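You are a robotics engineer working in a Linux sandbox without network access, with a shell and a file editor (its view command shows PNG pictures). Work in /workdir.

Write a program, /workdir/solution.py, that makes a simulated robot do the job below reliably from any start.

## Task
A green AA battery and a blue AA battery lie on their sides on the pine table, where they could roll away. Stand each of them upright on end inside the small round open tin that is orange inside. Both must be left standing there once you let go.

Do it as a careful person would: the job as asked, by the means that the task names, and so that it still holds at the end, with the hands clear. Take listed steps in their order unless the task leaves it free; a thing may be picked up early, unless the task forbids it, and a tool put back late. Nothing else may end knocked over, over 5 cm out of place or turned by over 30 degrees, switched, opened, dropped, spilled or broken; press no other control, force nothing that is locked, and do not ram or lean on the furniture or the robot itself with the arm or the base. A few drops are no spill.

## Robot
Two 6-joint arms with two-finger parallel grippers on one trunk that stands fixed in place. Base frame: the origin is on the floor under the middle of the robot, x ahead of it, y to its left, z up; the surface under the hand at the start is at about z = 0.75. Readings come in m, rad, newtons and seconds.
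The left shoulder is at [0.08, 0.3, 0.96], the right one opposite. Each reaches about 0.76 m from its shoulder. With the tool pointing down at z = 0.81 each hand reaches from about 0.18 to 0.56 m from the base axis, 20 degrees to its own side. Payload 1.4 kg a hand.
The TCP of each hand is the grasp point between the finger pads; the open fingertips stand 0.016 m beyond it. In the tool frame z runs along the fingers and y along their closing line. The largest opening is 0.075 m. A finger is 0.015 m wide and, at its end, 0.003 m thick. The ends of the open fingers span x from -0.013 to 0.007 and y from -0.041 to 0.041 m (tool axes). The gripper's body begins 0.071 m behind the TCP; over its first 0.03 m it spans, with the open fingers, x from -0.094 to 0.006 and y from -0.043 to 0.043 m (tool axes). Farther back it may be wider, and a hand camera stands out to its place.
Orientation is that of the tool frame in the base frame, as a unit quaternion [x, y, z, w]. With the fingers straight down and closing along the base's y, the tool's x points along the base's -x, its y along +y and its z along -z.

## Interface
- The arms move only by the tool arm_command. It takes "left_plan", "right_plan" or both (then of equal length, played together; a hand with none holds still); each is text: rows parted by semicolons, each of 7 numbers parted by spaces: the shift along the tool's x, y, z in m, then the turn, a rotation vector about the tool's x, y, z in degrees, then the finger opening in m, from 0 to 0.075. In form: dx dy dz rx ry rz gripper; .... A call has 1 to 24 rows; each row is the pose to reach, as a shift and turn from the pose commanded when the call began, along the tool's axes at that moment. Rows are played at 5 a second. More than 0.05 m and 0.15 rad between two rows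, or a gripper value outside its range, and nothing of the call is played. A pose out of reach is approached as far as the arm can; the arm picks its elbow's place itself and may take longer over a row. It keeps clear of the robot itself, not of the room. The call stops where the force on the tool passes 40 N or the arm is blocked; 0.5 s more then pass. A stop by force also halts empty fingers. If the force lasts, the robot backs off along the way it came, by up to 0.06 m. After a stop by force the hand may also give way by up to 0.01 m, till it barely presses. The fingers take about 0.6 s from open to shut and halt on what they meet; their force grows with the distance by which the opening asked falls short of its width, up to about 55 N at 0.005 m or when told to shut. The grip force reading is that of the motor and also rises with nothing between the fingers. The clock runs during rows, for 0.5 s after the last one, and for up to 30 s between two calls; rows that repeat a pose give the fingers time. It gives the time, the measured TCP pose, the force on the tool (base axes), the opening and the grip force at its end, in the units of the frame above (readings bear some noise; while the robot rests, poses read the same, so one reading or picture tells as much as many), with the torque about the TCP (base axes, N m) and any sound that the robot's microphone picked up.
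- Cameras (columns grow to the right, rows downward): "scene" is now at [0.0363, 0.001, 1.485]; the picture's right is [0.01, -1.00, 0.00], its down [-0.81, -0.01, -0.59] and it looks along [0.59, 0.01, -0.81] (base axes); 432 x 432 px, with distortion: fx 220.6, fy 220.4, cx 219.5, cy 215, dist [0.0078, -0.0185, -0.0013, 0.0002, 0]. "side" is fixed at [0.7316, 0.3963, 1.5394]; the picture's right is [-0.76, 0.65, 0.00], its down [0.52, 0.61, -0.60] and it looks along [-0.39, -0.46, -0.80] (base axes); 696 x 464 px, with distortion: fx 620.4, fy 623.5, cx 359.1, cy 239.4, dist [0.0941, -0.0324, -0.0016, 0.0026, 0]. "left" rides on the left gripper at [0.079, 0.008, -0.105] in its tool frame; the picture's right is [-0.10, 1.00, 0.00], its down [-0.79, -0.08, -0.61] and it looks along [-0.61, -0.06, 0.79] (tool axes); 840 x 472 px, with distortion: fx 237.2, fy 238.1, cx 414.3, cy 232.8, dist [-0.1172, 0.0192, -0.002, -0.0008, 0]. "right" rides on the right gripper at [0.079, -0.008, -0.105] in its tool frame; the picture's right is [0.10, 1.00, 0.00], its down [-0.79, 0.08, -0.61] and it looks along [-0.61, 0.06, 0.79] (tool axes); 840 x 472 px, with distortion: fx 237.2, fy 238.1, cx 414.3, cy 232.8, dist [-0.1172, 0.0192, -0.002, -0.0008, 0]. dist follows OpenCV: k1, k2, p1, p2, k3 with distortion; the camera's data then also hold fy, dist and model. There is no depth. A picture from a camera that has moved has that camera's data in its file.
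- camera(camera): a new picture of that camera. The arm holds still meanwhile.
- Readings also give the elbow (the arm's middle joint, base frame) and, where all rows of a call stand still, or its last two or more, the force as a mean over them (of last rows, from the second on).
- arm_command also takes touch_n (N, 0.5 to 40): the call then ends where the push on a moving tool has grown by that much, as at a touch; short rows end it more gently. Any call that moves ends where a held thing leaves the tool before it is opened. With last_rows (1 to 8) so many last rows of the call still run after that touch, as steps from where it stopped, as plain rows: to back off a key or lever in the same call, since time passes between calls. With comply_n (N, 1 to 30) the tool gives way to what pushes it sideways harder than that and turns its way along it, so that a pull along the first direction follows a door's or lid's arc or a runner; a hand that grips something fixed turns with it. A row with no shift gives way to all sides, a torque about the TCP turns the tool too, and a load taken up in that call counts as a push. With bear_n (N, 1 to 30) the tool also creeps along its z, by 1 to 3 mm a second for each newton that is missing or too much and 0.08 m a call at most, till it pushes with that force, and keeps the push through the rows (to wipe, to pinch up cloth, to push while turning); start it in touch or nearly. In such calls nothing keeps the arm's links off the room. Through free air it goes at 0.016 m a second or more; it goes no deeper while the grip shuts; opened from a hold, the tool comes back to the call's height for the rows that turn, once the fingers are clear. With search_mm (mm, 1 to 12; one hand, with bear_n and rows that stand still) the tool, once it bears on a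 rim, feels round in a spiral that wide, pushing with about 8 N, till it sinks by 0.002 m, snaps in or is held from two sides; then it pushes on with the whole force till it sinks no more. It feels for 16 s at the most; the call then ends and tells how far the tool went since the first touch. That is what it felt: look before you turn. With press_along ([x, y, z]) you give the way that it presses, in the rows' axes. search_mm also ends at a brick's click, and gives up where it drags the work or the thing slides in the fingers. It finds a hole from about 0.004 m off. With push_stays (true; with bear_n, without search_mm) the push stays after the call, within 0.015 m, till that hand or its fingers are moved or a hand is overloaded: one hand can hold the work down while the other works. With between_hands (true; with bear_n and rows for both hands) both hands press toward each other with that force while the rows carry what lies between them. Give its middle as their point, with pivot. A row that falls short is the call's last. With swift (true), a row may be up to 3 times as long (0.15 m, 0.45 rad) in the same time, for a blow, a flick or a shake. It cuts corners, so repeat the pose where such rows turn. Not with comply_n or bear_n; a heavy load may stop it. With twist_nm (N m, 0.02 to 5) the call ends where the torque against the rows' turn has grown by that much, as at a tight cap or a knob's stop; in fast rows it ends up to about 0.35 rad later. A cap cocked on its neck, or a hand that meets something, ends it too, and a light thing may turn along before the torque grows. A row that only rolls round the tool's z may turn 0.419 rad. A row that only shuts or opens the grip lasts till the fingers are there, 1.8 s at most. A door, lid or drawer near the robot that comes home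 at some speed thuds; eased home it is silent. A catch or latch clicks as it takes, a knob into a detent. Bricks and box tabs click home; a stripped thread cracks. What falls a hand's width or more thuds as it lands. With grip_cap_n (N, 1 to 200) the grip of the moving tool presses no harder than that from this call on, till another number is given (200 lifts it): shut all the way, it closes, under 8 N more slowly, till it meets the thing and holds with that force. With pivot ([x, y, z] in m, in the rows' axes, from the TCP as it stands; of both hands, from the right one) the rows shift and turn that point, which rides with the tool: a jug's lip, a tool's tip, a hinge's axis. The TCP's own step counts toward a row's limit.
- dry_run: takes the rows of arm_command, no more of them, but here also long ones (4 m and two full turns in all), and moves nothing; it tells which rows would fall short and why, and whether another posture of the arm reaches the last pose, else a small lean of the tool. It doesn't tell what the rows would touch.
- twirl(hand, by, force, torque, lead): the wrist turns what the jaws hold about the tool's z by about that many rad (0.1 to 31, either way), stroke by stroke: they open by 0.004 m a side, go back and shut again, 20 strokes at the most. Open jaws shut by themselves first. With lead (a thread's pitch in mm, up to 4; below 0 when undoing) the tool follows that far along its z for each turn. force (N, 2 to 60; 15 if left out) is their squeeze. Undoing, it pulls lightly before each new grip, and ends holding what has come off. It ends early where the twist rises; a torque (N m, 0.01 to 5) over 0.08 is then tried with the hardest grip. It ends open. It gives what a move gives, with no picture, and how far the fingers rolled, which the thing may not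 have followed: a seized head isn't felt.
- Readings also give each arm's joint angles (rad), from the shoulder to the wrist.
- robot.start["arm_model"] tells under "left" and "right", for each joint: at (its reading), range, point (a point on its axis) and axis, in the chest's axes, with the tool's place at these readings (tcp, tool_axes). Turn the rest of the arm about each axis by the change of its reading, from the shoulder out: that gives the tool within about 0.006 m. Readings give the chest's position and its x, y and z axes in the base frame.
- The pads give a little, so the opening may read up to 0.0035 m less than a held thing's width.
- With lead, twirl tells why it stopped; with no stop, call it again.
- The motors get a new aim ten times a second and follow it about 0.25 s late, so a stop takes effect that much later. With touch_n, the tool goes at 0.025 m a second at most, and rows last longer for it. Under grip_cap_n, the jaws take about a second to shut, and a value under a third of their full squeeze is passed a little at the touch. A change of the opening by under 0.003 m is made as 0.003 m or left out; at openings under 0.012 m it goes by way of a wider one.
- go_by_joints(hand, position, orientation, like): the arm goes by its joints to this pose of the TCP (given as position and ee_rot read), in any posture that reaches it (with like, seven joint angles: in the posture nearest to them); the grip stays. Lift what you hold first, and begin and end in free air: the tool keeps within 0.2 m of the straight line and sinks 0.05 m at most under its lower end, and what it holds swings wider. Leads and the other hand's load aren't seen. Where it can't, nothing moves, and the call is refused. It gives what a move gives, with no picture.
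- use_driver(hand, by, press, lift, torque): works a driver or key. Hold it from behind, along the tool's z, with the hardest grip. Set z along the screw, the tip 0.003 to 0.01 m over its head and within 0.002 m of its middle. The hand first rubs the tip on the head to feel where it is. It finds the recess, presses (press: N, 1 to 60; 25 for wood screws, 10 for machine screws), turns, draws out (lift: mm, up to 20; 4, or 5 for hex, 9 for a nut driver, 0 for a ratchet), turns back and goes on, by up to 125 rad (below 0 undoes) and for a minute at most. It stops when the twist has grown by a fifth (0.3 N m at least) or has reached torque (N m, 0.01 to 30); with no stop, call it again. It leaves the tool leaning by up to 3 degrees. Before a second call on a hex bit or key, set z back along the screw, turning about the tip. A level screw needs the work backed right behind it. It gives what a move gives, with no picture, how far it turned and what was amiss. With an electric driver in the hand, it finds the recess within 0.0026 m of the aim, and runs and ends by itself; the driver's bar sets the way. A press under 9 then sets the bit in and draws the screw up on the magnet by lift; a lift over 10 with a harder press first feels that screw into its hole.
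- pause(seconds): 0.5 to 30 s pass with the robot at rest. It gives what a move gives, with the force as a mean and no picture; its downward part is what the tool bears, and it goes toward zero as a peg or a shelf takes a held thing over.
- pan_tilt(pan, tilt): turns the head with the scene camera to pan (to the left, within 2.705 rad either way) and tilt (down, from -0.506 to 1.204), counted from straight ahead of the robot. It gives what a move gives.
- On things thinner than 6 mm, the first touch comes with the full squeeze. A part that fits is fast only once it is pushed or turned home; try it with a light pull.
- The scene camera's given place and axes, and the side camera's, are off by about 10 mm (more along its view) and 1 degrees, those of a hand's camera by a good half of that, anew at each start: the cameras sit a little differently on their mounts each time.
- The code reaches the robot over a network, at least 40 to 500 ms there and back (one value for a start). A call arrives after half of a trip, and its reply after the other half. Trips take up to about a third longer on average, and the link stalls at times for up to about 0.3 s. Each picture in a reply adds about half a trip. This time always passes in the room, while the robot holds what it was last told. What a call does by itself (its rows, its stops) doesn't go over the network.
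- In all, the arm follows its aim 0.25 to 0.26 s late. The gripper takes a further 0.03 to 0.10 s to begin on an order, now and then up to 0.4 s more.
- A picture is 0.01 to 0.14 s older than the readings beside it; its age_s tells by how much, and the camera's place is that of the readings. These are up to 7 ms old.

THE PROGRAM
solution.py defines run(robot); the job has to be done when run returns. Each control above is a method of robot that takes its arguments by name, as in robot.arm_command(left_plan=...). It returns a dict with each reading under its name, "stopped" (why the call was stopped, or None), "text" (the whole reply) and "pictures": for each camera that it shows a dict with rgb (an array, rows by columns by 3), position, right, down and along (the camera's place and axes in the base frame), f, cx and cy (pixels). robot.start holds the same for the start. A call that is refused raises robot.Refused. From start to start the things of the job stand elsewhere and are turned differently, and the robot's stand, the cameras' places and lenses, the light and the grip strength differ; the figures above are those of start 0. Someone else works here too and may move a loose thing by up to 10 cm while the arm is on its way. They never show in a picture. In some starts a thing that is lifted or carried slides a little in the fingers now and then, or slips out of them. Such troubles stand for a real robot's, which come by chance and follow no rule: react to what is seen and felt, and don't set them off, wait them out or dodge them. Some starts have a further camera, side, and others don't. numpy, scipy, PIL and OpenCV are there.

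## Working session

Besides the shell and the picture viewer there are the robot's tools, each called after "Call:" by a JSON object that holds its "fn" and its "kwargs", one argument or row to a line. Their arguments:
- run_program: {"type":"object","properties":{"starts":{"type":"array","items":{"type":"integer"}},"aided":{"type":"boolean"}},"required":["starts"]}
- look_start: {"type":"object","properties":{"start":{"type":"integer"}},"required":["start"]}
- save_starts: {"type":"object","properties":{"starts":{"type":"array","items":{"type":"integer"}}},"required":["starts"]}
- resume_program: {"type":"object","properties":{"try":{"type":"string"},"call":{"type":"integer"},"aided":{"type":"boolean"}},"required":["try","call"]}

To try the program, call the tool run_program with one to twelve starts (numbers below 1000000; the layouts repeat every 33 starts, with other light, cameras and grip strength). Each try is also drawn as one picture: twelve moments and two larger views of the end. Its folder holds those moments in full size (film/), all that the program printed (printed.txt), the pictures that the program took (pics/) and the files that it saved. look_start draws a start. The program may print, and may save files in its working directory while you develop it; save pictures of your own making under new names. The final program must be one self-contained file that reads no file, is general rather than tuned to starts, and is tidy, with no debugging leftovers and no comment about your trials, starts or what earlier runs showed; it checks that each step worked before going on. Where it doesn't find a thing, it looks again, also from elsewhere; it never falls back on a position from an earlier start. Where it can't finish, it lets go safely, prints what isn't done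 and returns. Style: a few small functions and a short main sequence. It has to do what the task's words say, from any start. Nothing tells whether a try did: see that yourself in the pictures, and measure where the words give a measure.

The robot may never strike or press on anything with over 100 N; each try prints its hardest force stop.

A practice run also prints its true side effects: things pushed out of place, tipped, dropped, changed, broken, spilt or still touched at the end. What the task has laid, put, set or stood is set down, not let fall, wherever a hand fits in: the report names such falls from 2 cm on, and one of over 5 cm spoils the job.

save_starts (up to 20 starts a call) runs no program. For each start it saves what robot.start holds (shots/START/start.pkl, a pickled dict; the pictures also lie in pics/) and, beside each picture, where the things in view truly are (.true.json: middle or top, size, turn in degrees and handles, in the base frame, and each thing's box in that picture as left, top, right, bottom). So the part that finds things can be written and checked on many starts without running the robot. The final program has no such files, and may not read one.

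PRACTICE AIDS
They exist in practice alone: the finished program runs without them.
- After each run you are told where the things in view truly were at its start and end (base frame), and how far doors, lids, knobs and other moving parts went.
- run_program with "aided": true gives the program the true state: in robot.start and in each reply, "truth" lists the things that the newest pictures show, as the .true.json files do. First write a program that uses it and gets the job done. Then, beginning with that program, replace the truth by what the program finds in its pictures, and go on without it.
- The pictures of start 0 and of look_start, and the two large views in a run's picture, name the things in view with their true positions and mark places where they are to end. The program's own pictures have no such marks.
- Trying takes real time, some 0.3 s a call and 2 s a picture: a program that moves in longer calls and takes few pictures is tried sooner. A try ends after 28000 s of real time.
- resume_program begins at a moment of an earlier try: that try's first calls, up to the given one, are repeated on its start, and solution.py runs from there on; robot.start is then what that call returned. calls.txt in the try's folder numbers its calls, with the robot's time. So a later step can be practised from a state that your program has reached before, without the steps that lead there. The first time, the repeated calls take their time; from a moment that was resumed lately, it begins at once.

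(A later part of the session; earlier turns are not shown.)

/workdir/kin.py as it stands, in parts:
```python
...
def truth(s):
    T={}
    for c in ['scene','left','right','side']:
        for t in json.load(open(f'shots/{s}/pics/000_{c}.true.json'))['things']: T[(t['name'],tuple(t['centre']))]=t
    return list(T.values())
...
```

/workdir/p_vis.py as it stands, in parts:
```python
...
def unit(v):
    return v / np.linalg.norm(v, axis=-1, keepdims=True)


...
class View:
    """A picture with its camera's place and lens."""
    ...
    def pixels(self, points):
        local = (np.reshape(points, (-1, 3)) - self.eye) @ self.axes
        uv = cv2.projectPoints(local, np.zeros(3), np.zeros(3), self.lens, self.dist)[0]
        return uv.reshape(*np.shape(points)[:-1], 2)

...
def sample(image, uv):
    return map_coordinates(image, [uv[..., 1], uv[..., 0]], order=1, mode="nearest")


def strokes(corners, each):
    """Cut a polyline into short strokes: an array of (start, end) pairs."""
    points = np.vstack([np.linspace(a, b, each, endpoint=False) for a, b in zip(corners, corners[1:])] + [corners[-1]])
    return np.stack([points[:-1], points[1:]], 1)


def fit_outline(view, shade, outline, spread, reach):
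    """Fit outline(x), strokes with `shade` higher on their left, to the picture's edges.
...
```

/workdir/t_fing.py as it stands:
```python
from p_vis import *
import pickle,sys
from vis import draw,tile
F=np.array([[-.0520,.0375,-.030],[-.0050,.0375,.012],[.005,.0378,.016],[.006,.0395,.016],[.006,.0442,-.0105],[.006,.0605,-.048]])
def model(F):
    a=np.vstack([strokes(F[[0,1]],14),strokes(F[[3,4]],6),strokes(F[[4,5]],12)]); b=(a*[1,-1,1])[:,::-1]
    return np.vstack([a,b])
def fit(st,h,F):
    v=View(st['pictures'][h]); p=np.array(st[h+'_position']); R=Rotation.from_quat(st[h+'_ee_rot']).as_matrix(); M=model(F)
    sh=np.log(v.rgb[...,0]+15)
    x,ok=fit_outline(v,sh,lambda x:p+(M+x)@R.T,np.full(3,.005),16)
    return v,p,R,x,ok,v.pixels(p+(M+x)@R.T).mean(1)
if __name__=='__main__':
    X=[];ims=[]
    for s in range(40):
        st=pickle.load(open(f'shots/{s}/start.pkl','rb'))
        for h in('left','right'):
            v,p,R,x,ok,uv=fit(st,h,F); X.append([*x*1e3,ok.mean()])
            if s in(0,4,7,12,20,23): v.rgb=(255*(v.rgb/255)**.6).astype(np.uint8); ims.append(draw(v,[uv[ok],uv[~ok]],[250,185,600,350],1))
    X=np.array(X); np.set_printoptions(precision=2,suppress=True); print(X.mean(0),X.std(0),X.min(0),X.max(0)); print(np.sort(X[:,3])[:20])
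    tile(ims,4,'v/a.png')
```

View /workdir/v/a.png

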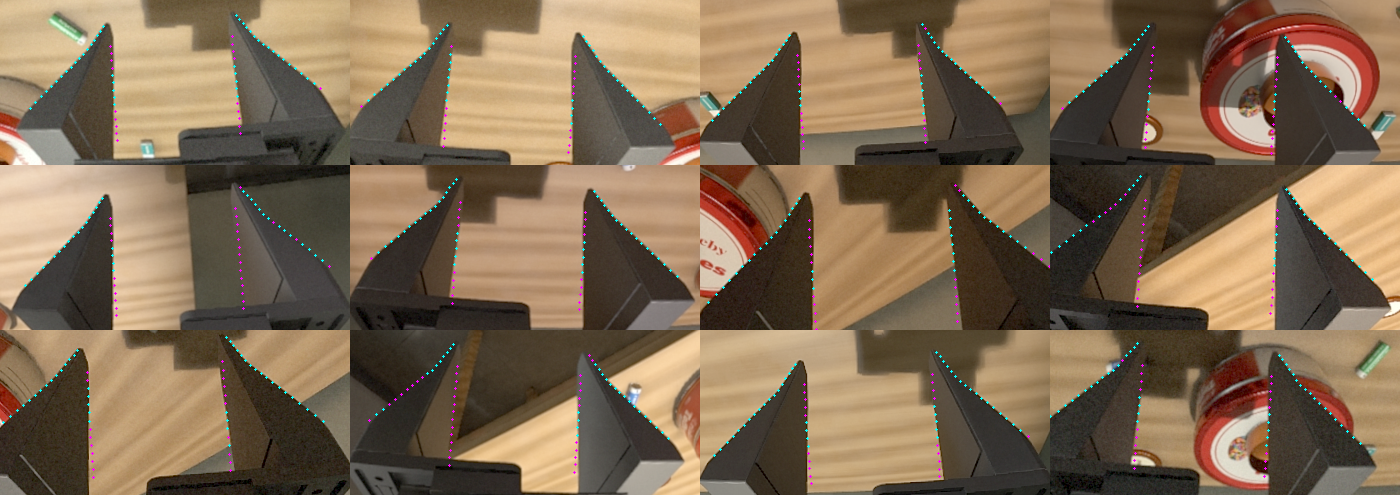

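```bash
cd /workdir; cat > t_fing2.py <<'E'
from t_fing import *
np.set_printoptions(precision=4,suppress=True)
S=[(pickle.load(open(f'shots/{s}/start.pkl','rb')),h) for s in range(40) for h in('left','right')]
def mk(a): return np.array([[a[0],a[5],-.030],[a[1],.0375,.012],[0,0,0],[a[7],a[2],.016],[a[7],a[3],a[6]],[a[7],a[4],-.044]])
a=np.array([-.045,-.005,.0395,.0442,.059,.0375,-.0105,.006])
for it in range(5):
    F=mk(a); D=[]
    for st,h in S:
        v,p,R,x,ok,uv=fit(st,h,F); sh=cv2.GaussianBlur(np.log(v.rgb[...,0]+15),(0,0),.8)
        q=v.pixels(p+(model(F)+x)@R.T); n=unit(q[:,1]-q[:,0])@[[0,-1],[1,0]]; o=np.linspace(-5,5,51)[:,None,None]
        r=np.clip(sample(sh,uv+(o+.8)*n)-sample(sh,uv+(o-.8)*n),-1,1); D.append((v,p,R,x,uv+o[r.argmax(0),0]*n,n,r.max(0)>.15,ok.mean()))
    X=np.array([d[3] for d in D]); print(it,a,X.mean(0)*1e3,X.std(0)*1e3,np.mean([d[7] for d in D]))
    def res(a):
        M=model(mk(a)); out=[]
        for v,p,R,x,g,n,w,_ in D:
            f=lambda x:((v.pixels(p+(M+x)@R.T).mean(1)-g)*n).sum(1)*w
            r=f(x); J=np.column_stack([(f(x+1e-4*e)-r)/1e-4 for e in np.eye(3)]); W=1/(1+r**2/4)
            dx=-np.linalg.lstsq(J*W[:,None],r*W,rcond=None)[0]; out.append((r+J@dx,x+dx))
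        return np.r_[np.concatenate([o[0] for o in out]),np.mean([o[1] for o in out],0)*3e4,(a[5]-.0375)*1e4]
    a=least_squares(res,a,x_scale=1e-3,loss='soft_l1',max_nfev=6).x
print(mk(a)); print(np.sort([d[7] for d in D])[:12])
c=np.array([.61,0,-.79]); print('along view',(X@c).std(),'across',(X@[.79,0,.61]).std())
E
time python3 t_fing2.py
```

```text
0 [-0.045  -0.005   0.0395  0.0442  0.059   0.0375 -0.0105  0.006 ] [ 0.7272  0.0134 -3.0691] [4.1559 3.504  5.4492] 0.74296875
1 [-0.0443 -0.0095  0.04    0.045   0.0585  0.0392 -0.0118  0.0057] [ 0.104   0.0148 -0.1238] [4.4292 3.5903 5.5844] 0.9166015625
2 [-0.0443 -0.0093  0.04    0.045   0.0585  0.0393 -0.0118  0.0057] [0.0135 0.0162 0.0771] [4.4398 3.5956 5.5933] 0.9158203125
3 [-0.0455 -0.0089  0.0401  0.0451  0.0587  0.0395 -0.0116  0.0056] [-0.0516 -0.0031  0.1251] [4.3426 3.5949 5.6166] 0.91796875
4 [-0.0455 -0.009   0.0401  0.045   0.0587  0.0394 -0.0116  0.0056] [-0.0217 -0.0033  0.0313] [4.3376 3.5928 5.6125] 0.91875
[[-0.0456  0.0395 -0.03  ]
 [-0.009   0.0375  0.012 ]
 [ 0.      0.      0.    ]
 [ 0.0055  0.0402  0.016 ]
 [ 0.0055  0.0451 -0.0114]
 [ 0.0055  0.0588 -0.044 ]]
[0.3906 0.5    0.5938 0.6562 0.7031 0.7188 0.7188 0.8281 0.8281 0.8594
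 0.8906 0.8906]
along view 0.00618726231380678 across 0.003441248818723671
real	0m12.917s
user	0m13.816s
sys	0m0.931s
```

```bash
cd /workdir; cat > t_tin.py <<'E'
from p_vis import *
import pickle,json
from vis import draw,tile,pics
from kin import truth
np.set_printoptions(precision=4,suppress=True)
def arc(c,r,a,b,n):
    t=np.linspace(a,b,n); return c+r*np.c_[np.cos(t),np.sin(t),0*t]
def pale(v): return v.rgb[...,2]/(v.rgb[...,0]+15)
for cam in('side','scene'):
    X=[]
    for s in range(40):
        T={t['name']:t for t in truth(s)}
        if 'lid' not in T: continue
        c=np.r_[T['lid']['centre'][:2],.829]
        v=View(pickle.load(open(f'shots/{s}/start.pkl','rb'))['pictures'][cam])
        x,ok=fit_outline(v,pale(v),lambda x:strokes(arc(c+[x[0],x[1],0],.072+x[2],0,2*np.pi,60),1),np.array([.02,.02,.003]),24 if cam=='side' else 10)
        if ok.mean()>.8: X.append(x)
    X=np.array(X); print(cam,len(X),X.mean(0),X.std(0))
E
python3 t_tin.py
```

```text
side 29 [0.0011 0.003  0.0008] [0.0047 0.0088 0.0009]
scene 36 [0.0013 0.0031 0.0007] [0.0114 0.0109 0.0014]
```

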